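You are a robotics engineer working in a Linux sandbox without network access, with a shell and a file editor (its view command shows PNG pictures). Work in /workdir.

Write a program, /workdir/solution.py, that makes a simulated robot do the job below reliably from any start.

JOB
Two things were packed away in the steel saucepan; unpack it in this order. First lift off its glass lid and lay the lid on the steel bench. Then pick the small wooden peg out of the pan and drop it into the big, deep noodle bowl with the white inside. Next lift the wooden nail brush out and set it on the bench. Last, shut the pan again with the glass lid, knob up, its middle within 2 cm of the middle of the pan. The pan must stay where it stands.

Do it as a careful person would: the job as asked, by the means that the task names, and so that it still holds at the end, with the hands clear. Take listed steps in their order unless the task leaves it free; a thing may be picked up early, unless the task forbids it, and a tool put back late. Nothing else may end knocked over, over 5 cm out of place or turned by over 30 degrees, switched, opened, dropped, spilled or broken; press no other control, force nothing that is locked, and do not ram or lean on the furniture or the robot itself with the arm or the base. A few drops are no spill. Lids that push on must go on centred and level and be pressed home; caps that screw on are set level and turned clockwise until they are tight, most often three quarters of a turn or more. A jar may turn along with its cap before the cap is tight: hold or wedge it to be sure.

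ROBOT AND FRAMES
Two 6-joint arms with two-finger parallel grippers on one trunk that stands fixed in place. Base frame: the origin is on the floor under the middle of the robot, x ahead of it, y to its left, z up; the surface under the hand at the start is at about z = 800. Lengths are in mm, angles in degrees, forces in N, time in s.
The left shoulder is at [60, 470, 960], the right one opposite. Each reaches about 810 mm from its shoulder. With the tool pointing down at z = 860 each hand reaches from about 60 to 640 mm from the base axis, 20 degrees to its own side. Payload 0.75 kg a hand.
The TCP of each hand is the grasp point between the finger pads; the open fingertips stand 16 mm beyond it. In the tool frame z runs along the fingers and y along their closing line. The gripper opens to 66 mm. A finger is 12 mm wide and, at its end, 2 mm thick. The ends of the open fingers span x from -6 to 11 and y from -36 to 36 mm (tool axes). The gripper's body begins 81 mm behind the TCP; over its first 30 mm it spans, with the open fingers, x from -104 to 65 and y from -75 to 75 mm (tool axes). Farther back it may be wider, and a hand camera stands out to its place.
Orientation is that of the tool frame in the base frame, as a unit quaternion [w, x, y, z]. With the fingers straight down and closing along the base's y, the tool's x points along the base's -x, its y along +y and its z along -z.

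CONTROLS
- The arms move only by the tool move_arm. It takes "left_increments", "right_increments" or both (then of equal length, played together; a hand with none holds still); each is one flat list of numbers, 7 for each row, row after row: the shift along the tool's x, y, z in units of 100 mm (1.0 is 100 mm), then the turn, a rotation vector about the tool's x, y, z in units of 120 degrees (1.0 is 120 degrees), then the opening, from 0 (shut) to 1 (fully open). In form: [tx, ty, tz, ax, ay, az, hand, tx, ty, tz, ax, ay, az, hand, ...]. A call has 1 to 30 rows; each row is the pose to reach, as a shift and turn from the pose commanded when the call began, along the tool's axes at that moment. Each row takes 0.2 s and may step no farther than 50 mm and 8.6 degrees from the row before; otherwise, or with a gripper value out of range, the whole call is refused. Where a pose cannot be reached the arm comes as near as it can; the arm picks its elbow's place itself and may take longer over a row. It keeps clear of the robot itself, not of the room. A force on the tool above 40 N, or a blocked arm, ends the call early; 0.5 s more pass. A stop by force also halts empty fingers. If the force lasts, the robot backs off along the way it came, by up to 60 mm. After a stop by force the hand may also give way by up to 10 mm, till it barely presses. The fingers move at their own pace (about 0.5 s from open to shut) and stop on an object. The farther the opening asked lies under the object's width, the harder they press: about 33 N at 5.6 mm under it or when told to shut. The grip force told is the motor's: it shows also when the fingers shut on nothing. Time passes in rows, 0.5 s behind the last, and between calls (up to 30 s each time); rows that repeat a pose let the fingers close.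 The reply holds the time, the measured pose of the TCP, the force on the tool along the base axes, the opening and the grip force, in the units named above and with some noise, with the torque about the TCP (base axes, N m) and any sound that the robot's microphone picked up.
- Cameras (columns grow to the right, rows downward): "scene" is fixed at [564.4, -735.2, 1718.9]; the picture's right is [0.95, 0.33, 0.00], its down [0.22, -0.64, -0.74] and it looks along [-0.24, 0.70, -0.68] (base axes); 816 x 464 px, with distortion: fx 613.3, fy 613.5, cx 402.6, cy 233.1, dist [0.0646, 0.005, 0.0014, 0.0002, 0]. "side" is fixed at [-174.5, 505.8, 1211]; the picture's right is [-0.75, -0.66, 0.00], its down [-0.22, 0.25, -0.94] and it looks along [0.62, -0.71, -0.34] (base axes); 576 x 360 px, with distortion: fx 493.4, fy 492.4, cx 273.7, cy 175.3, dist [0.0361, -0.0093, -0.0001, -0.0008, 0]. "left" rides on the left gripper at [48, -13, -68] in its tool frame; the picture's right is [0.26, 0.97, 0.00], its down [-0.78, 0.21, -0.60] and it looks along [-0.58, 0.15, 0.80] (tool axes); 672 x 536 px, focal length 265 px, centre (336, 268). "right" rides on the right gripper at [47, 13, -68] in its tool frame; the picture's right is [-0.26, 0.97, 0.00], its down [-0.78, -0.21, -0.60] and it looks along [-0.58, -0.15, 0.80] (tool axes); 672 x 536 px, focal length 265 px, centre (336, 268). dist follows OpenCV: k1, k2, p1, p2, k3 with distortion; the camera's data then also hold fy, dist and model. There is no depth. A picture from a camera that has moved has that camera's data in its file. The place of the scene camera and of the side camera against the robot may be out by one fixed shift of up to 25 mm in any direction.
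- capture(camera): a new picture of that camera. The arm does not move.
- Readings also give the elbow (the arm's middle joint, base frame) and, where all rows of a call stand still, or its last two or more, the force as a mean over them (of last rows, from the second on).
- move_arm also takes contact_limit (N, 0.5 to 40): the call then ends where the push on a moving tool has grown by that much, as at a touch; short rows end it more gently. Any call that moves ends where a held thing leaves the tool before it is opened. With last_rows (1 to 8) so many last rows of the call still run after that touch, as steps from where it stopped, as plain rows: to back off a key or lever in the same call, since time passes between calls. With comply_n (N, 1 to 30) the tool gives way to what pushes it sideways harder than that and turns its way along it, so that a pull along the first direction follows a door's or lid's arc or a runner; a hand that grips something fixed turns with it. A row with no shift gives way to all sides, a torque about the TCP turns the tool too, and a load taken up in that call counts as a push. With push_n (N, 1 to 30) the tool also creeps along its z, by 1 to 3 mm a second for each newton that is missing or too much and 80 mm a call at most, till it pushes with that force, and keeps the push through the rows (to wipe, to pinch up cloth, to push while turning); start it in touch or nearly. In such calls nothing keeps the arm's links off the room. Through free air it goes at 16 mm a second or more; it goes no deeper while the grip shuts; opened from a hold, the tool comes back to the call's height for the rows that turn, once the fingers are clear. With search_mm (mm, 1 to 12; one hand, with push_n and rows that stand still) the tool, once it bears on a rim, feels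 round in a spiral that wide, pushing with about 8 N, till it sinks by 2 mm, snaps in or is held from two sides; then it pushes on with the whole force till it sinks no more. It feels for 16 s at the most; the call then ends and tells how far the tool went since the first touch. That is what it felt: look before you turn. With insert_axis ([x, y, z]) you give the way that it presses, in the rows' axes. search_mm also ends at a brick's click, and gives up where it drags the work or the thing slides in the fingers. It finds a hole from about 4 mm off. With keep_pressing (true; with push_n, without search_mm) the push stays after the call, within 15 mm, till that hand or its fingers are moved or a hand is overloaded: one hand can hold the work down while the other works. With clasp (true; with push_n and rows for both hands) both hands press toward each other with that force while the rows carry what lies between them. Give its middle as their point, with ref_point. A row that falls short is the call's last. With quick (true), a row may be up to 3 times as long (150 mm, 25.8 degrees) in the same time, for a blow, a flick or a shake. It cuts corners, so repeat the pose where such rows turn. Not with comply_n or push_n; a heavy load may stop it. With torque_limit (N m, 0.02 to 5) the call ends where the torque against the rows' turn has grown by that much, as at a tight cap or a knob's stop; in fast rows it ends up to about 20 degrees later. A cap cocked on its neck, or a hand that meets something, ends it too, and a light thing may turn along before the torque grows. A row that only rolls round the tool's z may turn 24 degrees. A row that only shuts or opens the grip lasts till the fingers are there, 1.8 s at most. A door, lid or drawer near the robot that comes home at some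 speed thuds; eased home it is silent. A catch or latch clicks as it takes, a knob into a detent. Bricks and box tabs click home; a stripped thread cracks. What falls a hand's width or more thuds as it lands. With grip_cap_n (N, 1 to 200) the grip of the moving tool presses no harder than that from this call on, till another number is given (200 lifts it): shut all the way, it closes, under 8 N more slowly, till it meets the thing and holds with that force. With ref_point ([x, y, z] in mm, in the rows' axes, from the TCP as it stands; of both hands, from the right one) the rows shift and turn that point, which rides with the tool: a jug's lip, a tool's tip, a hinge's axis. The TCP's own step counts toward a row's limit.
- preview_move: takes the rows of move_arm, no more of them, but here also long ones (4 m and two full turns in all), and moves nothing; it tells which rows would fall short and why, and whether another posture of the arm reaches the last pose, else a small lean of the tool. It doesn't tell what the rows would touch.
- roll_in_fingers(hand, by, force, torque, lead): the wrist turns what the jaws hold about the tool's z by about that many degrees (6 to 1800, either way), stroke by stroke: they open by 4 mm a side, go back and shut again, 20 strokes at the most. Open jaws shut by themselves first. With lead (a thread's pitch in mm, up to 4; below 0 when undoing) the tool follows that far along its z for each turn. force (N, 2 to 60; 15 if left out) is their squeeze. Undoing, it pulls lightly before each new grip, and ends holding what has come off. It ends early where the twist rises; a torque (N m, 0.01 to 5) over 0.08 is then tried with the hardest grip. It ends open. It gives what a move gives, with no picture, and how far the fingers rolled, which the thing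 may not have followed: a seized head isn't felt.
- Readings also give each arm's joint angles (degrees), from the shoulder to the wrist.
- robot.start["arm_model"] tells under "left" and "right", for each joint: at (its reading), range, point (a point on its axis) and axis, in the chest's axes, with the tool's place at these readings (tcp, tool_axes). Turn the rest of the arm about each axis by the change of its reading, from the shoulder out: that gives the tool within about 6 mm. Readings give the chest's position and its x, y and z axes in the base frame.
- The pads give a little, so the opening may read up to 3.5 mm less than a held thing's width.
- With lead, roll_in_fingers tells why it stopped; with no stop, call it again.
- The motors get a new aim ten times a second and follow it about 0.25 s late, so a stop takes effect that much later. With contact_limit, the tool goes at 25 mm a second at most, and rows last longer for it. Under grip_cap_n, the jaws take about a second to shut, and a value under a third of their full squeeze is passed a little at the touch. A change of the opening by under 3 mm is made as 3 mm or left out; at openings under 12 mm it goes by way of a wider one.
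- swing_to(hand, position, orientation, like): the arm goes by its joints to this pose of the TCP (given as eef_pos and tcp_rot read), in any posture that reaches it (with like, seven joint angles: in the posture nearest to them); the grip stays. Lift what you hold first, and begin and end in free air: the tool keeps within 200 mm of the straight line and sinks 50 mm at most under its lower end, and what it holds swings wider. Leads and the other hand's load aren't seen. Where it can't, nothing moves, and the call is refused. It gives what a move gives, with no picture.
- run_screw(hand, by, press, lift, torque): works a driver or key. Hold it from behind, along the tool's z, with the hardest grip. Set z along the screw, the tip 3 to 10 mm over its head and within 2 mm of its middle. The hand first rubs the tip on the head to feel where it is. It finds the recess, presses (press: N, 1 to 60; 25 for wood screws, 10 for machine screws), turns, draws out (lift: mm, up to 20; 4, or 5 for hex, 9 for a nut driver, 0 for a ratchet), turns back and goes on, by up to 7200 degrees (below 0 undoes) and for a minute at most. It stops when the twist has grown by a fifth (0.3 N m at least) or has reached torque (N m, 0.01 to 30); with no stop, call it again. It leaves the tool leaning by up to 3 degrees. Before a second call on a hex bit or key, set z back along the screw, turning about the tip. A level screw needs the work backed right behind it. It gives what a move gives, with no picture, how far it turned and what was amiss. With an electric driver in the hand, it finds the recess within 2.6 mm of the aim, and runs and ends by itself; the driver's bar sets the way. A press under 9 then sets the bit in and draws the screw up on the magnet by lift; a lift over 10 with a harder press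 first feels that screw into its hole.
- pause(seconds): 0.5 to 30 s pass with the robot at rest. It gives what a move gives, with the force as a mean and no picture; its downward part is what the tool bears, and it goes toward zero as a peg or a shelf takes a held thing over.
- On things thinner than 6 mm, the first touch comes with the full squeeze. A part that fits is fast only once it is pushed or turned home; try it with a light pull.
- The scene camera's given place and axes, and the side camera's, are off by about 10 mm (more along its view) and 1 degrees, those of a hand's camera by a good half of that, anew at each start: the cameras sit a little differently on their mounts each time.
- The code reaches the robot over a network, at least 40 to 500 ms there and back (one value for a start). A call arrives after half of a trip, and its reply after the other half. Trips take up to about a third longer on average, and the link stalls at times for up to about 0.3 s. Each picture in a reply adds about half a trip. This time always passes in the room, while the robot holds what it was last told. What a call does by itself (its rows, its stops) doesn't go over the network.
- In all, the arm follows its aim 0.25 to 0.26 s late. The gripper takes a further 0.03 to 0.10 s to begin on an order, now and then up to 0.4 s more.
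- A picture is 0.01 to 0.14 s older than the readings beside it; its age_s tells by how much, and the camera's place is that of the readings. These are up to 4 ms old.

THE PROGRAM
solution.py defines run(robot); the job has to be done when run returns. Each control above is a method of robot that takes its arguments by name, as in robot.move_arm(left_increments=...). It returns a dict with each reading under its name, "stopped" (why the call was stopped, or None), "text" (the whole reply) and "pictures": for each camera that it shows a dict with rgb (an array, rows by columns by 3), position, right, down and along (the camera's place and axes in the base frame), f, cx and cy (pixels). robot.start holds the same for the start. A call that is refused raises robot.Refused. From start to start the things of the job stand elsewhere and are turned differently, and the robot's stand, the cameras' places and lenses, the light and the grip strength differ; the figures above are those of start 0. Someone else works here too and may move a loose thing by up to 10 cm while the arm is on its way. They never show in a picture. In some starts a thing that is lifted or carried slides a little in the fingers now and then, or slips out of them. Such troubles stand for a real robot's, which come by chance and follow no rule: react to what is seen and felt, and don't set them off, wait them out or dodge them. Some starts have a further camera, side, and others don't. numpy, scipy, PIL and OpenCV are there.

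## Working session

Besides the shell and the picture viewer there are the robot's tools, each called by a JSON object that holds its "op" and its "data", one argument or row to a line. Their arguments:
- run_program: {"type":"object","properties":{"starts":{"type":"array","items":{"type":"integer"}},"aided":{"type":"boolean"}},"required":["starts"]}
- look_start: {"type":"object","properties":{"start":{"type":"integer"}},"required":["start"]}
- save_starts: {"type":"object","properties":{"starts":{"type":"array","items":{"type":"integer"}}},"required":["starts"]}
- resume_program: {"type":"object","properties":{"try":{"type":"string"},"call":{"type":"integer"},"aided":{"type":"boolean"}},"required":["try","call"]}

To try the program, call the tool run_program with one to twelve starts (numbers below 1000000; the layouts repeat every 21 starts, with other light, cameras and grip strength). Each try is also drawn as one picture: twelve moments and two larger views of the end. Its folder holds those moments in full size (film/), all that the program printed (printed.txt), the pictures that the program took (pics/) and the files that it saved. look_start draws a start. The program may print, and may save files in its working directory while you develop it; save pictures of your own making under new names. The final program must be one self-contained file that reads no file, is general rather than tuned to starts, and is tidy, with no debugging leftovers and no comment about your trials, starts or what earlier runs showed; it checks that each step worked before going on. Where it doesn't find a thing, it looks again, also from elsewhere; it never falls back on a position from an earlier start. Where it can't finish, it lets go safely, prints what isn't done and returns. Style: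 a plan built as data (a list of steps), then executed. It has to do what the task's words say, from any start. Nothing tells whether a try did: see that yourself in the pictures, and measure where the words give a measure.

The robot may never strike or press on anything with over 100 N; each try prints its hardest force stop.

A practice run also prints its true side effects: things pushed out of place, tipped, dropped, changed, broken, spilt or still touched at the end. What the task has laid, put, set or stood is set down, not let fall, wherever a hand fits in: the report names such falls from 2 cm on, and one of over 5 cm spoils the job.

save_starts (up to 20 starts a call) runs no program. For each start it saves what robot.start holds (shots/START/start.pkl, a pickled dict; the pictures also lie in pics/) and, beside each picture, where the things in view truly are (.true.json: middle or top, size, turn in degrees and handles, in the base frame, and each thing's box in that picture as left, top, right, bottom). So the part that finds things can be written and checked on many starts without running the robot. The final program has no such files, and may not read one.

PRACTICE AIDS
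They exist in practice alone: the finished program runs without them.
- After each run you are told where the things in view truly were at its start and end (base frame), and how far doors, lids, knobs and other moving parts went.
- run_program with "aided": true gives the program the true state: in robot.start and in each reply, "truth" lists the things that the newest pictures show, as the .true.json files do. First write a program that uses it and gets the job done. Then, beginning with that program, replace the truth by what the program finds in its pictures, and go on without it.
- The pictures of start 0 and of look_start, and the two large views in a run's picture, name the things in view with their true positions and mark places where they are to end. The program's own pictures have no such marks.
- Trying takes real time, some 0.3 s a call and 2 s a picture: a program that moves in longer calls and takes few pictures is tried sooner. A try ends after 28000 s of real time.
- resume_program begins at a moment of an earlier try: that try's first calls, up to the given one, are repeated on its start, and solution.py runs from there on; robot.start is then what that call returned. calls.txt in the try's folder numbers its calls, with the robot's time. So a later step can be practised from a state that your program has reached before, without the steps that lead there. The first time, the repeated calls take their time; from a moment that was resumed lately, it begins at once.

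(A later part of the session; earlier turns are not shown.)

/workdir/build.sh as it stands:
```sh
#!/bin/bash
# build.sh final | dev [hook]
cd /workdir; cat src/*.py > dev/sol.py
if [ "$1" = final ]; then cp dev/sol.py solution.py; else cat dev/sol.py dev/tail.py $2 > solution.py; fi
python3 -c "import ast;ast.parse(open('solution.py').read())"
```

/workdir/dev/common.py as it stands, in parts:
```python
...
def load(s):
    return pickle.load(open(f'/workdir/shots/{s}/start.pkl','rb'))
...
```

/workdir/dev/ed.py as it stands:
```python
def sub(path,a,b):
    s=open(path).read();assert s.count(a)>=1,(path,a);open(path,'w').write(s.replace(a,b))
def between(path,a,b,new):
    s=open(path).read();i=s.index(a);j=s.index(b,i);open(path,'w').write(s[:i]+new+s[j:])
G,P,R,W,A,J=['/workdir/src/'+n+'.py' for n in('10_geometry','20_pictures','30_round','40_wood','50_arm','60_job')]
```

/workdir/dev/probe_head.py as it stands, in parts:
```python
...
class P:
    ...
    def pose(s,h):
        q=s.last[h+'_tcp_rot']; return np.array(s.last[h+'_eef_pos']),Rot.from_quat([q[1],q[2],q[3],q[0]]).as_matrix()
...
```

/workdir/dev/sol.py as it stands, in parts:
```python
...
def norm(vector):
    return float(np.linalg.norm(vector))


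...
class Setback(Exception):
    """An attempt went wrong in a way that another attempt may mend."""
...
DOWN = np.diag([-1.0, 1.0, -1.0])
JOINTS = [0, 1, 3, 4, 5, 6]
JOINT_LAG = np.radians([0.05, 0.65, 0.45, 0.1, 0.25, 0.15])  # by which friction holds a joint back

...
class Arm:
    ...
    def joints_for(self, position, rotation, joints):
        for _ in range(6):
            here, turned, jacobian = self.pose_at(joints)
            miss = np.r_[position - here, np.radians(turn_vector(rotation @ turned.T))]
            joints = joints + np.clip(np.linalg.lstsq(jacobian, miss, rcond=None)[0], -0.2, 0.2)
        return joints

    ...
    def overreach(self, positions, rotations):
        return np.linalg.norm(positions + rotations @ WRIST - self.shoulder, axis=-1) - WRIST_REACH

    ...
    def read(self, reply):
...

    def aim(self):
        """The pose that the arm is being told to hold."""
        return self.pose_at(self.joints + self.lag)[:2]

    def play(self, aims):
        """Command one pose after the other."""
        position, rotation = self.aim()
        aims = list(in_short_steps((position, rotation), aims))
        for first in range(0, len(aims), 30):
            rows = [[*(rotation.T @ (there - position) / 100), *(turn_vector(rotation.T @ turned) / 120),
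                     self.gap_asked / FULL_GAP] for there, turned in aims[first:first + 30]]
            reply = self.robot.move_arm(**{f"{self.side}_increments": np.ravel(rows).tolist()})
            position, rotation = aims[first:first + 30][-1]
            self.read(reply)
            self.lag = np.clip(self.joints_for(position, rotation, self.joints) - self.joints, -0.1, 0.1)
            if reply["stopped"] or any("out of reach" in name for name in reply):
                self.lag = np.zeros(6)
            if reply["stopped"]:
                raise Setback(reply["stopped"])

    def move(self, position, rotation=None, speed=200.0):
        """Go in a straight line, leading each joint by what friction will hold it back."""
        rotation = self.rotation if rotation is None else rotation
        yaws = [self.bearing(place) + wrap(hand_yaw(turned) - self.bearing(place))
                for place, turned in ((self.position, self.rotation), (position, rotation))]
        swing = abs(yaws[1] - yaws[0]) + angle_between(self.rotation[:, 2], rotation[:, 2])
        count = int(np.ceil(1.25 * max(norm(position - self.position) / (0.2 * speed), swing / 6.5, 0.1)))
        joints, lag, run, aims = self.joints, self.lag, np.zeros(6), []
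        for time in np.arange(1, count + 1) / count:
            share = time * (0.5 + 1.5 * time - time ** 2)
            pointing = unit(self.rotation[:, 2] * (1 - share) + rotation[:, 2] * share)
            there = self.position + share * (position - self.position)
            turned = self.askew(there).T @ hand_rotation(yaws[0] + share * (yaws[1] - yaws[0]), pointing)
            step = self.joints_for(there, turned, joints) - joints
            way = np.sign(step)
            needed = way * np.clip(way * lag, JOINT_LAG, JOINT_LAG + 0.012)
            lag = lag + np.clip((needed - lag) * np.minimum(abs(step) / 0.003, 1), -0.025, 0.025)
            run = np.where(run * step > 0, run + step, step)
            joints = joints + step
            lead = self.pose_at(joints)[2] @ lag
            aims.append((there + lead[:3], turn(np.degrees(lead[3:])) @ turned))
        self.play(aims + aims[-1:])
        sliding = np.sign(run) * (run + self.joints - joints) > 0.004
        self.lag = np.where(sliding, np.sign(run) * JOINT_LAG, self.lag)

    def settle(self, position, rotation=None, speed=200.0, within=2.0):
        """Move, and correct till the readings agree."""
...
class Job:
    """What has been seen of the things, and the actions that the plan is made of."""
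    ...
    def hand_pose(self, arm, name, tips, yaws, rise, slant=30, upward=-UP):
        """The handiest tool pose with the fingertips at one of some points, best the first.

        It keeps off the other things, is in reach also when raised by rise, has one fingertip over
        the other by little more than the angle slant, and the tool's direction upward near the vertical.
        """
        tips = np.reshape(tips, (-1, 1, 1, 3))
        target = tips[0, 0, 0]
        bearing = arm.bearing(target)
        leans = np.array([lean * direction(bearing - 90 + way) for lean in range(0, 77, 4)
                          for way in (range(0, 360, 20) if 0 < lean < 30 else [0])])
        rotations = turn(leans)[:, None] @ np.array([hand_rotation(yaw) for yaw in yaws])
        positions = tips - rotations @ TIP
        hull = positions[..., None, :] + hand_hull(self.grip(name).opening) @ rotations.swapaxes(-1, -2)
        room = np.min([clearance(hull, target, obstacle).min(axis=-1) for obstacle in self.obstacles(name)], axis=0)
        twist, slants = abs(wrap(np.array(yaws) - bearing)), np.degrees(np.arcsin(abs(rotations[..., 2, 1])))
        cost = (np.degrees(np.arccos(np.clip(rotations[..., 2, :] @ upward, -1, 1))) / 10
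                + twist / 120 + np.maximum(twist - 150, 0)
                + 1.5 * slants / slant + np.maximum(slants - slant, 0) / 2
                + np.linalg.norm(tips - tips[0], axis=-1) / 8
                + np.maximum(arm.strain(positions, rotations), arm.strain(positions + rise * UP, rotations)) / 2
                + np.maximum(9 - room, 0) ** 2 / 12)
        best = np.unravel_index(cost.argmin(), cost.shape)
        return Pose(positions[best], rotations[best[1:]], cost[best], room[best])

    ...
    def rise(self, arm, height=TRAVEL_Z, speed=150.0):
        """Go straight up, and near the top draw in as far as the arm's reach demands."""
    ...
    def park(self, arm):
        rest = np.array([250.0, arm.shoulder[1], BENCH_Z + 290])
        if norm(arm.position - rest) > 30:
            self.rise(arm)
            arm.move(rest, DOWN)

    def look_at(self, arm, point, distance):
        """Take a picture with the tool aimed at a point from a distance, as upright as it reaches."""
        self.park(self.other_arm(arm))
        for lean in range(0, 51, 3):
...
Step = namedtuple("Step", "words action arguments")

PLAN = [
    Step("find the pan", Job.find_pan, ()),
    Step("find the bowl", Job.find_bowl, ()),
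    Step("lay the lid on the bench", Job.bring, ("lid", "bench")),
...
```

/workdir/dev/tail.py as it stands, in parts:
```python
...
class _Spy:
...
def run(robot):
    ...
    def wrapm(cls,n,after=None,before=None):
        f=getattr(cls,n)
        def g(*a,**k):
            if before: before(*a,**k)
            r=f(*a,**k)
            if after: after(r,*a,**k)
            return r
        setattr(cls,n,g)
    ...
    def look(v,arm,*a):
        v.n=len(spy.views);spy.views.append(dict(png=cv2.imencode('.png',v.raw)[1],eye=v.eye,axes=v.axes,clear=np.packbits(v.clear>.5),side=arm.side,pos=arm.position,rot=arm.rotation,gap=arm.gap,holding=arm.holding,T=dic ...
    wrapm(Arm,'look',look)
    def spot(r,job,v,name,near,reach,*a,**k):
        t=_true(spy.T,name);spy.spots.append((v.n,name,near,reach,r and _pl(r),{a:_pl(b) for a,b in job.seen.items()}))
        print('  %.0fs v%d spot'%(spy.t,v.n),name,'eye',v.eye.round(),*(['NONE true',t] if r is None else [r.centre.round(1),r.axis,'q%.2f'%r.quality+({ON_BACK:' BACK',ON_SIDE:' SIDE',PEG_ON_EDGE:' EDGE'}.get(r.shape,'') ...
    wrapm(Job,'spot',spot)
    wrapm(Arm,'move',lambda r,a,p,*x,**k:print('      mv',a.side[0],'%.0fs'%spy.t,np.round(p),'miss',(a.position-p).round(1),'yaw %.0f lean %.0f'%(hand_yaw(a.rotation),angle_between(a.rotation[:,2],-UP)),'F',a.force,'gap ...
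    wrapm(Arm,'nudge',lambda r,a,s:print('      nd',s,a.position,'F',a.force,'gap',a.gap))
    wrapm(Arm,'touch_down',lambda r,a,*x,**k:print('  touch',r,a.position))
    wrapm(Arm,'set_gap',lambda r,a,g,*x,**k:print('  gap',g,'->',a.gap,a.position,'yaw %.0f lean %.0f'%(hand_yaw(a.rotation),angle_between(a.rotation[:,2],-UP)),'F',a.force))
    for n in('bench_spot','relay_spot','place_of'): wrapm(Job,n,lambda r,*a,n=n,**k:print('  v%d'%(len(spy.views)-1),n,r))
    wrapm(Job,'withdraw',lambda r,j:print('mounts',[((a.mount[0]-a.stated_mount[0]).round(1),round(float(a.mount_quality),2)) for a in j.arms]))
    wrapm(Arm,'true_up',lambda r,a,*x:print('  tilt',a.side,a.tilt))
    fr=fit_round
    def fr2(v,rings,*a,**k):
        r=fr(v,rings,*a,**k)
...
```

{"op": "save_starts", "data": {
  "starts": [200,201,202,203,204,205,206,207,208,209,210,211,212,213,214,215,216,217,218,219]
}}

```text
shots/200: start.pkl, pics/000_scene.true.json, pics/000_right.true.json, pics/000_left.true.json, pics/000_side.true.json
shots/201: start.pkl, pics/000_scene.true.json, pics/000_right.true.json, pics/000_left.true.json, pics/000_side.true.json
shots/202: start.pkl, pics/000_scene.true.json, pics/000_right.true.json, pics/000_left.true.json, pics/000_side.true.json
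shots/203: start.pkl, pics/000_scene.true.json, pics/000_right.true.json, pics/000_left.true.json, pics/000_side.true.json
shots/204: start.pkl, pics/000_scene.true.json, pics/000_right.true.json, pics/000_left.true.json, pics/000_side.true.json
shots/205: start.pkl, pics/000_scene.true.json, pics/000_right.true.json, pics/000_left.true.json, pics/000_side.true.json
shots/206: start.pkl, pics/000_scene.true.json, pics/000_right.true.json, pics/000_left.true.json, pics/000_side.true.json
shots/207: start.pkl, pics/000_scene.true.json, pics/000_right.true.json, pics/000_left.true.json, pics/000_side.true.json
shots/208: start.pkl, pics/000_scene.true.json, pics/000_right.true.json, pics/000_left.true.json, pics/000_side.true.json
shots/209: start.pkl, pics/000_scene.true.json, pics/000_right.true.json, pics/000_left.true.json, pics/000_side.true.json
shots/210: start.pkl, pics/000_scene.true.json, pics/000_right.true.json, pics/000_left.true.json, pics/000_side.true.json
shots/211: start.pkl, pics/000_scene.true.json, pics/000_right.true.json, pics/000_left.true.json, pics/000_side.true.json
shots/212: start.pkl, pics/000_scene.true.json, pics/000_right.true.json, pics/000_left.true.json, pics/000_side.true.json
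shots/213: start.pkl, pics/000_scene.true.json, pics/000_right.true.json, pics/000_left.true.json, pics/000_side.true.json
shots/214: start.pkl, pics/000_scene.true.json, pics/000_right.true.json, pics/000_left.true.json, pics/000_side.true.json
shots/215: start.pkl, pics/000_scene.true.json, pics/000_right.true.json, pics/000_left.true.json, pics/000_side.true.json
shots/216: start.pkl, pics/000_scene.true.json, pics/000_right.true.json, pics/000_left.true.json, pics/000_side.true.json
shots/217: start.pkl, pics/000_scene.true.json, pics/000_right.true.json, pics/000_left.true.json, pics/000_side.true.json
shots/218: start.pkl, pics/000_scene.true.json, pics/000_right.true.json, pics/000_left.true.json, pics/000_side.true.json
shots/219: start.pkl, pics/000_scene.true.json, pics/000_right.true.json, pics/000_left.true.json, pics/000_side.true.json
```

{"op": "save_starts", "data": {
  "starts": [220,221,222,223,224,225,226,227,228,229,230,231,232,233,234,235,236,237,238,239]
}}

```text
shots/220: start.pkl, pics/000_scene.true.json, pics/000_right.true.json, pics/000_left.true.json, pics/000_side.true.json
shots/221: start.pkl, pics/000_scene.true.json, pics/000_right.true.json, pics/000_left.true.json, pics/000_side.true.json
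shots/222: start.pkl, pics/000_scene.true.json, pics/000_right.true.json, pics/000_left.true.json, pics/000_side.true.json
shots/223: start.pkl, pics/000_scene.true.json, pics/000_right.true.json, pics/000_left.true.json, pics/000_side.true.json
shots/224: start.pkl, pics/000_scene.true.json, pics/000_right.true.json, pics/000_left.true.json, pics/000_side.true.json
shots/225: start.pkl, pics/000_scene.true.json, pics/000_right.true.json, pics/000_left.true.json, pics/000_side.true.json
shots/226: start.pkl, pics/000_scene.true.json, pics/000_right.true.json, pics/000_left.true.json, pics/000_side.true.json
shots/227: start.pkl, pics/000_scene.true.json, pics/000_right.true.json, pics/000_left.true.json, pics/000_side.true.json
shots/228: start.pkl, pics/000_scene.true.json, pics/000_right.true.json, pics/000_left.true.json, pics/000_side.true.json
shots/229: start.pkl, pics/000_scene.true.json, pics/000_right.true.json, pics/000_left.true.json, pics/000_side.true.json
shots/230: start.pkl, pics/000_scene.true.json, pics/000_right.true.json, pics/000_left.true.json, pics/000_side.true.json
shots/231: start.pkl, pics/000_scene.true.json, pics/000_right.true.json, pics/000_left.true.json, pics/000_side.true.json
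shots/232: start.pkl, pics/000_scene.true.json, pics/000_right.true.json, pics/000_left.true.json, pics/000_side.true.json
shots/233: start.pkl, pics/000_scene.true.json, pics/000_right.true.json, pics/000_left.true.json, pics/000_side.true.json
shots/234: start.pkl, pics/000_scene.true.json, pics/000_right.true.json, pics/000_left.true.json, pics/000_side.true.json
shots/235: start.pkl, pics/000_scene.true.json, pics/000_right.true.json, pics/000_left.true.json, pics/000_side.true.json
shots/236: start.pkl, pics/000_scene.true.json, pics/000_right.true.json, pics/000_left.true.json, pics/000_side.true.json
shots/237: start.pkl, pics/000_scene.true.json, pics/000_right.true.json, pics/000_left.true.json, pics/000_side.true.json
shots/238: start.pkl, pics/000_scene.true.json, pics/000_right.true.json, pics/000_left.true.json, pics/000_side.true.json
shots/239: start.pkl, pics/000_scene.true.json, pics/000_right.true.json, pics/000_left.true.json, pics/000_side.true.json
```

{"op": "save_starts", "data": {
  "starts": [242,244,245,246,247,248,257,263,265,266,267,268,269,278,284,286,287,288,289,290]
}}

```text
shots/242: start.pkl, pics/000_scene.true.json, pics/000_right.true.json, pics/000_left.true.json, pics/000_side.true.json
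shots/244: start.pkl, pics/000_scene.true.json, pics/000_right.true.json, pics/000_left.true.json, pics/000_side.true.json
shots/245: start.pkl, pics/000_scene.true.json, pics/000_right.true.json, pics/000_left.true.json, pics/000_side.true.json
shots/246: start.pkl, pics/000_scene.true.json, pics/000_right.true.json, pics/000_left.true.json, pics/000_side.true.json
shots/247: start.pkl, pics/000_scene.true.json, pics/000_right.true.json, pics/000_left.true.json, pics/000_side.true.json
shots/248: start.pkl, pics/000_scene.true.json, pics/000_right.true.json, pics/000_left.true.json, pics/000_side.true.json
shots/257: start.pkl, pics/000_scene.true.json, pics/000_right.true.json, pics/000_left.true.json, pics/000_side.true.json
shots/263: start.pkl, pics/000_scene.true.json, pics/000_right.true.json, pics/000_left.true.json, pics/000_side.true.json
shots/265: start.pkl, pics/000_scene.true.json, pics/000_right.true.json, pics/000_left.true.json, pics/000_side.true.json
shots/266: start.pkl, pics/000_scene.true.json, pics/000_right.true.json, pics/000_left.true.json, pics/000_side.true.json
shots/267: start.pkl, pics/000_scene.true.json, pics/000_right.true.json, pics/000_left.true.json, pics/000_side.true.json
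shots/268: start.pkl, pics/000_scene.true.json, pics/000_right.true.json, pics/000_left.true.json, pics/000_side.true.json
shots/269: start.pkl, pics/000_scene.true.json, pics/000_right.true.json, pics/000_left.true.json, pics/000_side.true.json
shots/278: start.pkl, pics/000_scene.true.json, pics/000_right.true.json, pics/000_left.true.json, pics/000_side.true.json
shots/284: start.pkl, pics/000_scene.true.json, pics/000_right.true.json, pics/000_left.true.json, pics/000_side.true.json
shots/286: start.pkl, pics/000_scene.true.json, pics/000_right.true.json, pics/000_left.true.json, pics/000_side.true.json
shots/287: start.pkl, pics/000_scene.true.json, pics/000_right.true.json, pics/000_left.true.json, pics/000_side.true.json
shots/288: start.pkl, pics/000_scene.true.json, pics/000_right.true.json, pics/000_left.true.json, pics/000_side.true.json
shots/289: start.pkl, pics/000_scene.true.json, pics/000_right.true.json, pics/000_left.true.json, pics/000_side.true.json
shots/290: start.pkl, pics/000_scene.true.json, pics/000_right.true.json, pics/000_left.true.json, pics/000_side.true.json
```

```bash
cd /workdir && cat > dev/startposes.py <<'E'
import pickle,numpy as np,glob
np.set_printoptions(precision=0,suppress=True,linewidth=200)
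A=[]
for f in glob.glob('shots/*/start.pkl'):
    S=pickle.load(open(f,'rb'));n=int(f.split('/')[1])
    A.append([n,n%21,*S['left_eef_pos'],S['left_joint angles'][3],*S['right_eef_pos'],S['right_joint angles'][3],np.linalg.norm(np.subtract(S['left_eef_pos'],S['right_eef_pos'])),np.degrees(2*np.arccos(min(1,abs(S['left_tcp_rot'][2])))),np.degrees(2*np.arccos(min(1,abs(S['right_tcp_rot'][2]))))])
A=np.array(A);print(len(A));print(A.min(0));print(A.max(0))
for c in (5,9,10,4,8): print('by',c);print(A[A[:,c].argsort()[:5 if c==9 else 3]])
E
python3 dev/startposes.py; grep -l "out of reach" runs/0[12][0-9]_*/trace.txt | tr '\n' ' '; python3 - <<'E'
import re,glob,numpy as np
M=[]
for f in glob.glob('/workdir/runs/0[123][0-9]_*/trace.txt'):
    for l in open(f):
        m=re.search(r'mv .* miss \[(.*?)\]',l)
        if m and '1024' not in f: M.append((round(float(np.linalg.norm([float(x) for x in m.group(1).split()]))),f.split('/')[3],l.strip()[:110]))
M.sort(reverse=True);print(len(M))
for m in M[:8]: print(m)
E
```

```text
101
[   0.    0.  259.  106. 1060.   64.  262. -470. 1036.   11.  193.    0.    0.]
[1024.   20.  435.  740. 1178.   97.  396.   -5. 1117.   99.  841.    0.    0.]
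by 5
[[ 208.   19.  270.  106. 1102.   64.  262. -124. 1096.   71.  230.    0.    0.]
 [ 232.    1.  261.  128. 1122.   66.  277.  -89. 1071.   66.  223.    0.    0.]
 [  19.   19.  270.  107. 1095.   66.  263. -122. 1072.   76.  230.    0.    0.]]
by 9
[[1024.   16.  364.  385. 1072.   97.  290.   -5. 1069.   11.  397.    0.    0.]
 [ 269.   17.  342.  315. 1114.   86.  290.   -7. 1069.   18.  329.    0.    0.]
 [ 257.    5.  388.  410. 1126.   81.  290.   -8. 1069.   19.  433.    0.    0.]
 [  17.   17.  392.  371. 1102.   84.  290.   -8. 1069.   20.  394.    0.    0.]
 [  32.   11.  326.  262. 1072.   92.  290.   -9. 1072.   22.  274.    0.    0.]]
by 10
[[  18.   18.  265.  117. 1101.   68.  280.  -72. 1071.   60.  193.    0.    0.]
 [  28.    7.  307.  177. 1071.   82.  288.  -32. 1070.   41.  210.    0.    0.]
 [  10.   10.  317.  159. 1072.   76.  286.  -50. 1070.   51.  211.    0.    0.]]
by 4
[[ 218.    8.  305.  740. 1060.   87.  274.  -94. 1071.   67.  834.    0.    0.]
 [ 230.   20.  269.  110. 1070.   72.  269. -109. 1070.   72.  219.    0.    0.]
 [ 209.   20.  313.  166. 1071.   78.  278.  -80. 1070.   62.  249.    0.    0.]]
by 8
[[  16.   16.  426.  350. 1071.   81.  396. -470. 1036.   99.  821.    0.    0.]
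 [  37.   16.  400.  371. 1072.   88.  396. -470. 1037.   99.  841.    0.    0.]
 [ 278.    5.  277.  221. 1161.   73.  396. -470. 1037.   99.  713.    0.    0.]]
runs/012_start9/trace.txt runs/013_start9/trace.txt runs/021_start31/trace.txt runs/025_start24/trace.txt 8783
(250, '012_start9', 'mv l 351s [ 250.  470. 1090.] miss [  66.7 -197.8 -138.1] yaw -8 lean 52 F [ 1.5 -0.5 -0.1] gap 59.5')
(83, '012_start9', 'mv l 321s [296. 287. 849.] miss [-50.1  39.   53. ] yaw -8 lean 47 F [-3.9 10.1  0.8] gap 59.5')
(82, '012_start9', 'mv l 322s [296. 287. 849.] miss [-49.2  38.3  52.5] yaw -8 lean 47 F [-8.   8.3 -2.6] gap 59.5')
(81, '012_start9', 'mv l 323s [296. 287. 849.] miss [-48.8  38.   52.9] yaw -8 lean 47 F [-7.8  8.4 -2. ] gap 59.5')
(80, '012_start9', 'mv l 324s [296. 287. 849.] miss [-48.   37.4  51.3] yaw -8 lean 47 F [-5.8 12.3 -0.5] gap 59.5')
(77, '013_start9', 'mv l 326s [298. 296. 877.] miss [-7.4 22.3 73.1] yaw 179 lean 22 F [2.6 1.3 6.3] gap 50.5')
(71, '013_start9', 'mv l 330s [300. 289. 861.] miss [-10.9  18.4  67.7] yaw 178 lean 22 F [1.5 1.  7.2] gap 50.5')
(69, '013_start9', 'mv l 327s [298. 296. 877.] miss [-7.4 17.6 66.7] yaw 178 lean 22 F [1.5 1.9 6.7] gap 50.5')
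```

```bash
cd /workdir && grep -A1 "out of reach" runs/021_start31/trace.txt runs/025_start24/trace.txt | cut -c1-290 | head -12; python3 - <<'E'
import re,glob,numpy as np
M=[]
for f in glob.glob('/workdir/runs/0[23][0-9]_*/trace.txt'):
    for l in open(f):
        m=re.search(r'mv .* miss \[(.*?)\]',l)
        if m and '1024' not in f: M.append((round(float(np.linalg.norm([float(x) for x in m.group(1).split()]))),f.split('/')[3],l.strip()[:110]))
M.sort(reverse=True);print(len(M))
for m in M[:10]: print(m)
E
grep -h '!!' runs/0[23]*/trace.txt | sed -E 's/[0-9.]+/N/g' | cut -c1-150 | sort | uniq -c | sort -rn | head -12
```

```text
runs/021_start31/trace.txt:   !! 497.0 left hand out of reach, approached as far as the arm can: row 16 (row 16: the arm is stretched; short by 5.0 mm and 0.0 degrees)
runs/021_start31/trace.txt-      mv l 497s [280. -23. 950.] miss [-0.8 14.2  9.7] yaw -28 lean 27 F [-2.6 11.6  1.2] gap 32.0
runs/021_start31/trace.txt:   !! 497.9 left hand out of reach, approached as far as the arm can: row 1 (row 1: the arm is stretched; short by 15.0 mm and 2.0 degrees)
runs/021_start31/trace.txt-      mv l 498s [280. -23. 950.] miss [-0.8 14.2  8.1] yaw -28 lean 27 F [-0.9 10.4  2. ] gap 32.0
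runs/021_start31/trace.txt:   !! 498.8 left hand out of reach, approached as far as the arm can: row 1 (row 1: the arm is stretched; short by 16.0 mm and 2.0 degrees)
runs/021_start31/trace.txt-      mv l 499s [280. -23. 950.] miss [-1.3 14.3  6.2] yaw -28 lean 27 F [-0.6  4.6  1.8] gap 32.0
runs/021_start31/trace.txt:   !! 499.7 left hand out of reach, approached as far as the arm can: row 1 (row 1: the arm is stretched; short by 16.0 mm and 1.0 degrees)
runs/021_start31/trace.txt-      mv l 500s [280. -23. 950.] miss [-1.3 13.8  6.8] yaw -29 lean 27 F [-1.5  9.   1.5] gap 32.0
--
runs/021_start31/trace.txt:   !! 523.5 left hand out of reach, approached as far as the arm can: row 16 (row 16: the arm is stretched; short by 6.0 mm and 0.0 degrees)
runs/021_start31/trace.txt-      mv l 524s [276. -23. 950.] miss [-5.8  9.3 17. ] yaw -28 lean 25 F [-0.9  7.3  1.1] gap 32.0
runs/021_start31/trace.txt:   !! 524.3 left hand out of reach, approached as far as the arm can: row 1 (row 1: the arm is stretched; short by 19.0 mm and 3.0 degrees)
5530
(67, '025_start24', 'mv l 176s [300. 106. 839.] miss [ 0.2 -1.7 67.3] yaw 154 lean 24 F [ 2.7 -1.5  6.8] gap 14.1')
(58, '025_start24', 'mv l 178s [300. 106. 839.] miss [ 0.5 -2.4 58.1] yaw 154 lean 24 F [ 3.6 -0.4  5.6] gap 14.1')
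(49, '025_start24', 'mv l 179s [300. 106. 839.] miss [-3.5 -1.6 48.5] yaw 154 lean 23 F [ 2.7 -1.3  5.7] gap 14.1')
(40, '025_start24', 'mv l 180s [300. 106. 839.] miss [-2.7 -2.9 39.5] yaw 155 lean 23 F [ 3.1 -1.2  6. ] gap 14.1')
(25, '028_start115', 'mv l 214s [423. -85. 990.] miss [ -4.3  -3.8 -24.4] yaw -74 lean 43 F [ 0.8 -1.2 -8.6] gap 30.3')
(24, '020_start24', 'mv r 239s [ 564. -140.  990.] miss [ -4.2   3.  -23.2] yaw 145 lean 26 F [-2.  -3.  -8.7] gap 32.0')
(20, '029_start128', 'mv l 196s [ 332. -151.  930.] miss [  1.5   2.6 -20.2] yaw -67 lean 42 F [-0.1 -0.4 -9.3] gap 30.0')
(20, '027_start34', 'mv l 317s [ 348.  195. 1015.] miss [ -7.1   1.  -19.1] yaw 0 lean 2 F [-10.3  10.2  -5.3] gap 66.0')
(20, '021_start31', 'mv l 524s [276. -23. 950.] miss [-5.8  9.3 17. ] yaw -28 lean 25 F [-0.9  7.3  1.1] gap 32.0')
(19, '029_start136', 'mv l 191s [385. -53. 990.] miss [ -3.3  -2.3 -18.6] yaw -68 lean 27 F [ 2.  -1.  -8.2] gap 30.1')
     36    !! N right hand out of reach, approached as far as the arm can: row N (row N: joint N, N at its end (N is at the shoulder); short by N mm and N deg
     20    !! N heard: thud
      8    !! N left hand out of reach, approached as far as the arm can: row N (row N: the arm is stretched; short by N mm and N degrees)
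      6    !! N stopped in row N (left hand): the held thing left the tool; the commanded pose is now the measured one
      4    !! N stopped in row N (left hand): the force on the tool passed its limit at N N (the readings are from after the stop) (hand on the other arm); th
      4    !! N left hand out of reach, approached as far as the arm can: row N (row N: joint N at its end (N is at the shoulder); short by N mm and N degrees
      3    !! N stopped in row N (left hand): the force on the tool passed its limit at N N (the readings are from after the stop); the commanded pose is now 
      1    !! N stopped in row N (right hand): the arm was blocked; the commanded pose is now the measured one
      1    !! N left hand out of reach, approached as far as the arm can: row N (row N: the arm would meet the other arm; short by N mm and N degrees)
      1    !! N heard: thud, thud
```

```bash
cd /workdir && grep -B8 -A6 -m1 "out of reach" runs/025_start24/trace.txt | cut -c1-250; grep -B4 -A2 "passed its limit" runs/02*/trace.txt | cut -c1-200 | head -30
```

```text
  touch True [308.8 151.3 825.4]
  touchview 22
      mv l 155s [309. 151. 827.] miss [-0.1  0.  -0.3] yaw 1 lean 4 F [-6.4  8.3 -2.3] gap 30.0
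  gap 0 -> 14.1 [309.6 150.8 826.8] yaw 1 lean 4 F [-0.3  0.6 -0.3]
      mv l 158s [304. 151. 830.] miss [-0.5  2.6 -4.1] yaw 1 lean 4 F [ 11.4 -11.6  -0.9] gap 14.1
      mv l 163s [303. 153. 950.] miss [-1.9 -0.7 -1.6] yaw 1 lean 5 F [-1.5  0.8 -9.2] gap 14.1
The #68 [-27   0   9] y-90 t3 r27 ok sl0 g14.1 pan 0
      mv l 174s [300. 106. 956.] miss [0.7 0.7 1.1] yaw 154 lean 24 F [ 7.2 -7.5  3.2] gap 14.1
   !! 176.4 left hand out of reach, approached as far as the arm can: row 6 (row 6: joint 6 at its end (1 is at the shoulder); short by 17.0 mm and 1.0 degrees)
      mv l 176s [300. 106. 839.] miss [ 0.2 -1.7 67.3] yaw 154 lean 24 F [ 2.7 -1.5  6.8] gap 14.1
   !! 177.6 left hand out of reach, approached as far as the arm can: row 2 (row 2: joint 6 at its end (1 is at the shoulder); short by 10.0 mm and 1.0 degrees)
      mv l 178s [300. 106. 839.] miss [ 0.5 -2.4 58.1] yaw 154 lean 24 F [ 3.6 -0.4  5.6] gap 14.1
   !! 178.8 left hand out of reach, approached as far as the arm can: row 2 (row 2: joint 6 at its end (1 is at the shoulder); short by 14.0 mm and 1.0 degrees)
      mv l 179s [300. 106. 839.] miss [-3.5 -1.6 48.5] yaw 154 lean 23 F [ 2.7 -1.3  5.7] gap 14.1
   !! 180.0 left hand out of reach, approached as far as the arm can: row 2 (row 2: joint 6 at its end (1 is at the shoulder); short by 16.0 mm and 1.0 degrees)
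runs/021_start24/trace.txt-      nd [-1.15  0.45 -2.22] [274.6 166.9 829.9] F [10.5 -8.7 16.1] gap 31.2
runs/021_start24/trace.txt-  touch True [274.2 166.9 830.2]
runs/021_start24/trace.txt-      mv l 380s [274. 167. 832.] miss [-0.9  1.3 -0.8] yaw -117 lean 20 F [-6.   7.5 -3.7] gap 32.0
runs/021_start24/trace.txt-      mv l 382s [274. 167. 832.] miss [ 0.   0.  -0.2] yaw -117 lean 20 F [-2.3  2.9 -2.3] gap 32.0
runs/021_start24/trace.txt:   !! 383.0 stopped in row 1 (left hand): the force on the tool passed its limit at 40 N (the readings are from after the stop); the commanded pose is now the measured one
runs/021_start24/trace.txt:Trying again: stopped in row 1 (left hand): the force on the tool passed its limit at 40 N (the readings are from after the stop); the commanded pose is now the measured one
runs/021_start24/trace.txt-      mv l 385s [276. 166. 990.] miss [ 0.5 -0.3 -6.1] yaw -117 lean 20 F [-1.2 -0.5 -9.9] gap 0.0
runs/021_start24/trace.txt-      mv l 392s [266. 176. 990.] miss [-0.7  1.2  2.5] yaw 0 lean 0 F [ 11.  -12.    3.6] gap 65.9
--
runs/022_start31/trace.txt-      nd [-0.99 -0.36 -2.41] [295.9 181.2 826.7] F [-0.1  1.1  7.2] gap 27.7
runs/022_start31/trace.txt-      nd [-0.93  0.06 -2.37] [295.3 180.5 825.9] F [ 0.5 -1.   9.1] gap 27.5
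runs/022_start31/trace.txt-      nd [-0.72  0.46 -2.35] [294.8 180.2 824.9] F [ 2.7 -1.6 11.6] gap 27.4
runs/022_start31/trace.txt-  touch True [294.6 180.2 824.8]
runs/022_start31/trace.txt:   !! 176.2 stopped in row 1 (left hand): the force on the tool passed its limit at 40 N (the readings are from after the stop); the commanded pose is now the measured one
runs/022_start31/trace.txt-The #100 [-47  37   7] y-41 t3 r60 FAIL g4.0 pan 4
runs/022_start31/trace.txt-Trying stopped in row 1 (left hand): the force on the too
--
runs/025_start24/trace.txt-      mv l 229s [307.  92. 950.] miss [-0.8  0.8 -7.6] yaw -25 lean 17 F [-0.7  0.4 -9.3] gap 14.3
runs/025_start24/trace.txt-The #98 [-29 -53   8] y64 t3 r61 ok sl-17 g14.3 pan 17
runs/025_start24/trace.txt-      mv l 231s [306.  92. 956.] miss [ 0.3 -0.4  0.9] yaw -25 lean 17 F [-0.8 -0.2 -8. ] gap 14.3
runs/025_start24/trace.txt-      mv l 238s [291. 193. 956.] miss [ 0.8 -0.5  4.1] yaw -139 lean 23 F [ 1.7 -1.6  4.2] gap 14.3
runs/025_start24/trace.txt:   !! 240.2 stopped in row 9 (left hand): the force on the tool passed its limit at 41 N (the readings are from after the stop); the commanded pose is now the measured one
runs/025_start24/trace.txt-Trying stopped in row 9 (left hand): the force on the too
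runs/025_start24/trace.txt-  gap 0 -> 14.1 [291.1 191.7 888.7] yaw -139 lean 23 F [-0.9  1.3 -9.2]
```

```bash
cd /workdir && python3 - <<'E'
import sys;sys.path.insert(0,'dev')
from ed import *
sub(A,'''            position, rotation = aims[first:first + 30][-1]
            self.read(reply)
            self.lag = np.clip(self.joints_for(position, rotation, self.joints) - self.joints, -0.1, 0.1)
            if reply["stopped"] or any("out of reach" in name for name in reply):
                self.lag = np.zeros(6)
            if reply["stopped"]:
                raise Setback(reply["stopped"])
''','''            position, rotation = aims[first:first + 30][-1]
            self.follow_up(reply, position, rotation)

    def swing(self, position, rotation):
        """Go by the joints, ending with the elbow up. A straight line may fold a stretched arm the wrong way."""
        orientation = np.roll(Rotation.from_matrix(rotation).as_quat(), 1)
        reply = self.robot.swing_to(hand=self.side, position=position.tolist(), orientation=orientation.tolist(),
                                    like=ELBOW_UP)
        self.follow_up(reply, position, rotation)
        self.check_arrival(position)
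''')
sub(A,'''    def aim(self):
''','''    def follow_up(self, reply, position, rotation):
        """Take in the reply to a command that aimed at a pose."""
        self.read(reply)
        self.lag = np.clip(self.joints_for(position, rotation, self.joints) - self.joints, -0.1, 0.1)
        if reply["stopped"] or any("out of reach" in name for name in reply):
            self.lag = np.zeros(6)
        if reply["stopped"]:
            raise Setback(reply["stopped"])

    def check_arrival(self, position):
        if norm(position - self.position) > 45:
            raise Setback(f"the {self.side} hand did not get to where it was sent")

    def aim(self):
''')
sub(A,'''        self.lag = np.where(sliding, np.sign(run) * JOINT_LAG, self.lag)
''','''        self.lag = np.where(sliding, np.sign(run) * JOINT_LAG, self.lag)
        self.check_arrival(position)
''')
sub(A,'''JOINTS = [0, 1, 3, 4, 5, 6]
''','''ELBOW_UP = [0.0, -30.0, 0.0, 110.0, 0.0, 100.0, 0.0]
JOINTS = [0, 1, 3, 4, 5, 6]  # those of the seven readings that move
''')
sub(J,'''            self.rise(arm)
            arm.move(rest, DOWN)
''','''            self.rise(arm)
            if arm.overreach(arm.position, arm.rotation) > 25:
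                arm.swing(rest, DOWN)
            else:
                arm.move(rest, DOWN)
''')
sub(J,'''PLAN = [
''','''PLAN = [
    Step("take the hands out of each other's way", Job.withdraw, ()),
''')
sub(J,"np.maximum(twist - 150, 0)","np.maximum(twist - 140, 0)")
sub('/workdir/dev/tail.py',"    wrapm(Arm,'nudge'","    wrapm(Arm,'swing',lambda r,a,p,*x:print('The swing',a.side,'miss',(a.position-p).round(1),np.degrees(a.joints)+a.zero))\n    wrapm(Arm,'nudge'")
E
./build.sh dev; awk 'length>120{print FILENAME":"FNR": "length}' src/*.py
```

```text
(no output)
```

{"op": "run_program", "data": {
  "starts": [1024,269,257,218],
  "aided": true
}}

```text
start 1024: the program ran to its end; ended at 345 s after 187 calls; force stops 0; side effects: none; picture: runs/038_start1024/film.png
truly, at the start (base frame, mm): saucepan lid middle [323.0, 200.0, 920.0], turned 0.0 degrees; steel bench top [420.0, 0.0, 800.0], turned -90.0 degrees; bag peg middle [300.0, 204.0, 813.0], turned -90.0 degrees; noodle bowl middle [366.0, -20.0, 842.0], turned 1.0 degrees; nail brush middle [351.0, 200.0, 828.0], turned -90.0 degrees; saucepan middle [409.0, 200.0, 858.0], turned 0.0 degrees; mug middle [550.0, 325.0, 847.0], turned -70.0 degrees; bag peg's sprung half middle [305.0, 196.0, 813.0], turned to -0.0 degrees (shut 0.0, open 15.0); teapot lid middle [570.0, -8.0, 903.0], turned 80.0 degrees; mug middle [610.0, 440.0, 847.0], turned -120.0 degrees; tumbler middle [550.0, 200.0, 846.0], turned -90.0 degrees; handleless tea cup middle [535.0, 115.0, 839.0], turned -90.0 degrees; teapot middle [570.0, -10.0, 847.0], turned 80.0 degrees; toaster cancel button middle [650.0, 270.0, 838.0], slid to -0.0 (shut 0.0, open 2.0); toaster browning dial middle [647.0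, 210.0, 838.0], turned to 100.0 degrees (shut 0.0, open 250.0); teaspoon middle [590.0, 580.0, 807.0], turned -10.0 degrees
truly, at the end (base frame, mm): saucepan lid middle [322.0, 199.0, 920.0], turned 1.0 degrees; steel bench top [420.0, 0.0, 800.0], turned -90.0 degrees; bag peg middle [369.0, -23.0, 820.0], turned -156.0 degrees; noodle bowl middle [366.0, -20.0, 842.0], turned 1.0 degrees; nail brush middle [393.0, 684.0, 817.0], turned 43.0 degrees; saucepan middle [409.0, 200.0, 858.0], turned 0.0 degrees; slice of bread middle [379.0, -530.0, 813.0]; bread plate middle [380.0, -530.0, 808.0], turned -90.0 degrees; mug middle [550.0, 325.0, 847.0], turned -70.0 degrees; microwave door middle [628.0, -604.0, 941.0], turned to 0.0 degrees (shut 0.0, open 100.0); dish cloth middle [392.0, -772.0, 801.0], its own corners [[265.0, -642.0, 802.0], [260.0, -889.0, 801.0], [510.0, -896.0, 801.0], [515.0, -649.0, 802.0]], 100% lying open; mug middle [610.0, 440.0, 847.0], turned -120.0 degrees
truly, parts that move: bag peg's sprung half turns from 0 (shut) to 15 (open) degrees: -0 at the start, -0 to -0 on the way, -0 at the end; toaster cancel button slides from 0 (shut) to 2 (open) mm: -0 at the start, -0 to -0 on the way, -0 at the end; toaster browning dial turns from 0 (shut) to 250 (open) degrees: 100 at the start, 100 to 100 on the way, 100 at the end; microwave door turns from 0 (shut) to 100 (open) degrees: 0 at the start, 0 to 0 on the way, 0 at the end; rice cooker heat dial turns from 210 (shut) to 0 (open) degrees: 210 at the start, 210 to 210 on the way, 210 at the end; kitchen scale tare button slides from 0 (shut) to 2 (open) mm: -0 at the start, -0 to -0 on the way, -0 at the end; kettle switch turns from 0 (shut) to 14 (open) degrees: 0 at the start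, 0 to 0 on the way, 0 at the end; toaster lever slides from 0 (shut) to 76 (open) mm: -0 at the start, -0 to -0 on the way, -0 at the end
The swing right miss [ 1.9  1.4 -2.3] [  0.19 -30.73 113.23   0.24  98.47   0.18]

start 269: the program ran to its end; ended at 363 s after 187 calls; force stops 0; side effects: none; picture: runs/038_start269/film.png
truly, at the start (base frame, mm): saucepan lid middle [373.0, 200.0, 920.0], turned 0.0 degrees; steel bench top [470.0, 0.0, 800.0], turned -90.0 degrees; bag peg middle [350.0, 204.0, 813.0], turned -90.0 degrees; noodle bowl middle [363.0, -110.0, 842.0], turned -165.0 degrees; nail brush middle [401.0, 200.0, 828.0], turned -90.0 degrees; saucepan middle [459.0, 200.0, 858.0], turned 0.0 degrees; bag peg's sprung half middle [355.0, 196.0, 813.0], turned to -0.0 degrees (shut 0.0, open 15.0); teapot lid middle [620.0, -8.0, 903.0], turned 80.0 degrees; mug middle [600.0, 325.0, 847.0], turned -70.0 degrees; handleless tea cup middle [585.0, 115.0, 839.0], turned -90.0 degrees; teapot middle [620.0, -10.0, 847.0], turned 80.0 degrees; tumbler middle [600.0, 200.0, 846.0], turned -90.0 degrees; mug middle [660.0, 440.0, 847.0], turned -120.0 degrees
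truly, at the end (base frame, mm): saucepan lid middle [373.0, 200.0, 920.0], turned 1.0 degrees; steel bench top [470.0, 0.0, 800.0], turned -90.0 degrees; bag peg middle [368.0, -111.0, 819.0], turned -148.0 degrees; noodle bowl middle [363.0, -110.0, 842.0], turned -165.0 degrees; nail brush middle [431.0, 679.0, 817.0], turned 46.0 degrees; saucepan middle [459.0, 200.0, 858.0], turned 0.0 degrees; slice of bread middle [429.0, -530.0, 813.0]; bread plate middle [430.0, -530.0, 808.0], turned -90.0 degrees
truly, parts that move: bag peg's sprung half turns from 0 (shut) to 15 (open) degrees: -0 at the start, -0 to -0 on the way, -0 at the end; toaster browning dial turns from 0 (shut) to 250 (open) degrees: 100 at the start, 100 to 100 on the way, 100 at the end; toaster cancel button slides from 0 (shut) to 2 (open) mm: -0 at the start, -0 to -0 on the way, -0 at the end; rice cooker heat dial turns from 210 (shut) to 0 (open) degrees: 210 at the start, 210 to 210 on the way, 210 at the end; kettle switch turns from 0 (shut) to 14 (open) degrees: 0 at the start, 0 to 0 on the way, 0 at the end; kitchen scale tare button slides from 0 (shut) to 2 (open) mm: -0 at the start, -0 to -0 on the way, -0 at the end; soap dispenser pump slides from 0 (shut) to 13 (open) mm: -0 at the start, -0 to -0 on the way, -0 at the end
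The swing right miss [ 1.8  1.4 -2.8] [  0.28 -30.62 113.31   0.12  98.5    0.24]

start 257: the program ran to its end; ended at 334 s after 184 calls; force stops 0; side effects: none; picture: runs/038_start257/film.png
truly, at the start (base frame, mm): saucepan lid middle [323.0, 200.0, 920.0], turned 0.0 degrees; steel bench top [420.0, 0.0, 800.0], turned -90.0 degrees; bag peg middle [300.0, 204.0, 813.0], turned -90.0 degrees; noodle bowl middle [349.0, -45.0, 842.0], turned -104.0 degrees; nail brush middle [351.0, 200.0, 828.0], turned -90.0 degrees; saucepan middle [409.0, 200.0, 858.0], turned 0.0 degrees; bag peg's sprung half middle [305.0, 196.0, 813.0], turned to -0.0 degrees (shut 0.0, open 15.0); teapot lid middle [570.0, -8.0, 903.0], turned 80.0 degrees; mug middle [550.0, 325.0, 847.0], turned -70.0 degrees; teapot middle [570.0, -10.0, 847.0], turned 80.0 degrees; handleless tea cup middle [535.0, 115.0, 839.0], turned -90.0 degrees; mug middle [610.0, 440.0, 847.0], turned -120.0 degrees; tumbler middle [550.0, 200.0, 846.0], turned -90.0 degrees; toaster cancel button middle [650.0, 270.0, 838.0], slid to -0.0 (shut 0.0, open 2.0); teaspoon middle [590.0, 580.0, 807.0], turned -10.0 degrees; handleless tea cup middle [705.0, 395.0, 839.0], turned -90.0 degrees
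truly, at the end (base frame, mm): saucepan lid middle [322.0, 201.0, 920.0], turned 0.0 degrees; steel bench top [420.0, 0.0, 800.0], turned -90.0 degrees; bag peg middle [355.0, -46.0, 819.0], turned -145.0 degrees; noodle bowl middle [349.0, -45.0, 842.0], turned -104.0 degrees; nail brush middle [384.0, 695.0, 817.0], turned 48.0 degrees; saucepan middle [409.0, 200.0, 858.0], turned 0.0 degrees; slice of bread middle [379.0, -530.0, 813.0]; bread plate middle [380.0, -530.0, 808.0], turned -90.0 degrees; mug middle [550.0, 325.0, 847.0], turned -70.0 degrees; microwave door middle [628.0, -604.0, 941.0], turned to 0.0 degrees (shut 0.0, open 100.0); dish cloth middle [392.0, -772.0, 801.0], its own corners [[265.0, -642.0, 802.0], [260.0, -889.0, 801.0], [510.0, -896.0, 801.0], [515.0, -649.0, 802.0]], 100% lying open; mug middle [610.0, 440.0, 847.0], turned -120.0 degrees
truly, parts that move: bag peg's sprung half turns from 0 (shut) to 15 (open) degrees: -0 at the start, -0 to -0 on the way, -0 at the end; toaster cancel button slides from 0 (shut) to 2 (open) mm: -0 at the start, -0 to -0 on the way, -0 at the end; microwave door turns from 0 (shut) to 100 (open) degrees: 0 at the start, 0 to 0 on the way, 0 at the end; toaster browning dial turns from 0 (shut) to 250 (open) degrees: 100 at the start, 100 to 100 on the way, 100 at the end; rice cooker heat dial turns from 210 (shut) to 0 (open) degrees: 210 at the start, 210 to 210 on the way, 210 at the end; kitchen scale tare button slides from 0 (shut) to 2 (open) mm: -0 at the start, -0 to -0 on the way, -0 at the end; kettle switch turns from 0 (shut) to 14 (open) degrees: 0 at the start, 0 to 0 on the way, 0 at the end; soap dispenser pump slides from 0 (shut) to 13 (open) mm: -0 at the start, -0 to -0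 on the way, -0 at the end
The swing right miss [ 2.4  1.  -3. ] [  0.18 -30.52 113.26   0.12  98.46  -0.08]

start 218: the program ran to its end; ended at 475 s after 254 calls; force stops 0; side effects: none; picture: runs/038_start218/film.png
truly, at the start (base frame, mm): saucepan lid middle [423.0, 150.0, 920.0], turned 0.0 degrees; steel bench top [520.0, -50.0, 800.0], turned -90.0 degrees; bag peg middle [400.0, 154.0, 813.0], turned -90.0 degrees; noodle bowl middle [423.0, -330.0, 842.0], turned -104.0 degrees; nail brush middle [451.0, 150.0, 828.0], turned -90.0 degrees; saucepan middle [509.0, 150.0, 858.0], turned 0.0 degrees; bag peg's sprung half middle [405.0, 146.0, 813.0], turned to -0.0 degrees (shut 0.0, open 15.0); teapot lid middle [670.0, -58.0, 903.0], turned 80.0 degrees; sponge middle [670.0, 715.0, 816.0]
truly, at the end (base frame, mm): saucepan lid middle [422.0, 149.0, 920.0], turned 0.0 degrees; steel bench top [520.0, -50.0, 800.0], turned -90.0 degrees; bag peg middle [423.0, -336.0, 821.0], turned 115.0 degrees; noodle bowl middle [423.0, -330.0, 842.0], turned -104.0 degrees; nail brush middle [473.0, 623.0, 817.0], turned 1.0 degrees; saucepan middle [509.0, 150.0, 858.0], turned 0.0 degrees; bag peg's sprung half middle [415.0, -330.0, 821.0], turned to -0.0 degrees (shut 0.0, open 15.0); slice of bread middle [479.0, -580.0, 813.0]; bread plate middle [480.0, -580.0, 808.0], turned -90.0 degrees
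truly, parts that move: bag peg's sprung half turns from 0 (shut) to 15 (open) degrees: -0 at the start, -0 to -0 on the way, -0 at the end; toaster browning dial turns from 0 (shut) to 250 (open) degrees: 100 at the start, 100 to 100 on the way, 100 at the end; toaster cancel button slides from 0 (shut) to 2 (open) mm: -0 at the start, -0 to -0 on the way, -0 at the end; kitchen scale tare button slides from 0 (shut) to 2 (open) mm: -0 at the start, -0 to -0 on the way, -0 at the end; rice cooker heat dial turns from 210 (shut) to 0 (open) degrees: 210 at the start, 210 to 210 on the way, 210 at the end; microwave door turns from 0 (shut) to 100 (open) degrees: 0 at the start, 0 to 0 on the way, 0 at the end; top bench unit drawer slides from 0 (shut) to 605 (open) mm: 0 at the start, 0 to 0 on the way, 0 at the end; kettle switch turns from 0 (shut) to 14 (open) degrees: 0 at the start, 0 to 0 on the way, 0 at the end
```

```bash
cd /workdir && ./build.sh final && cp solution.py final_v2.py && grep -c -i "truth\|pickle\|_hook" solution.py
```

```text
0
```

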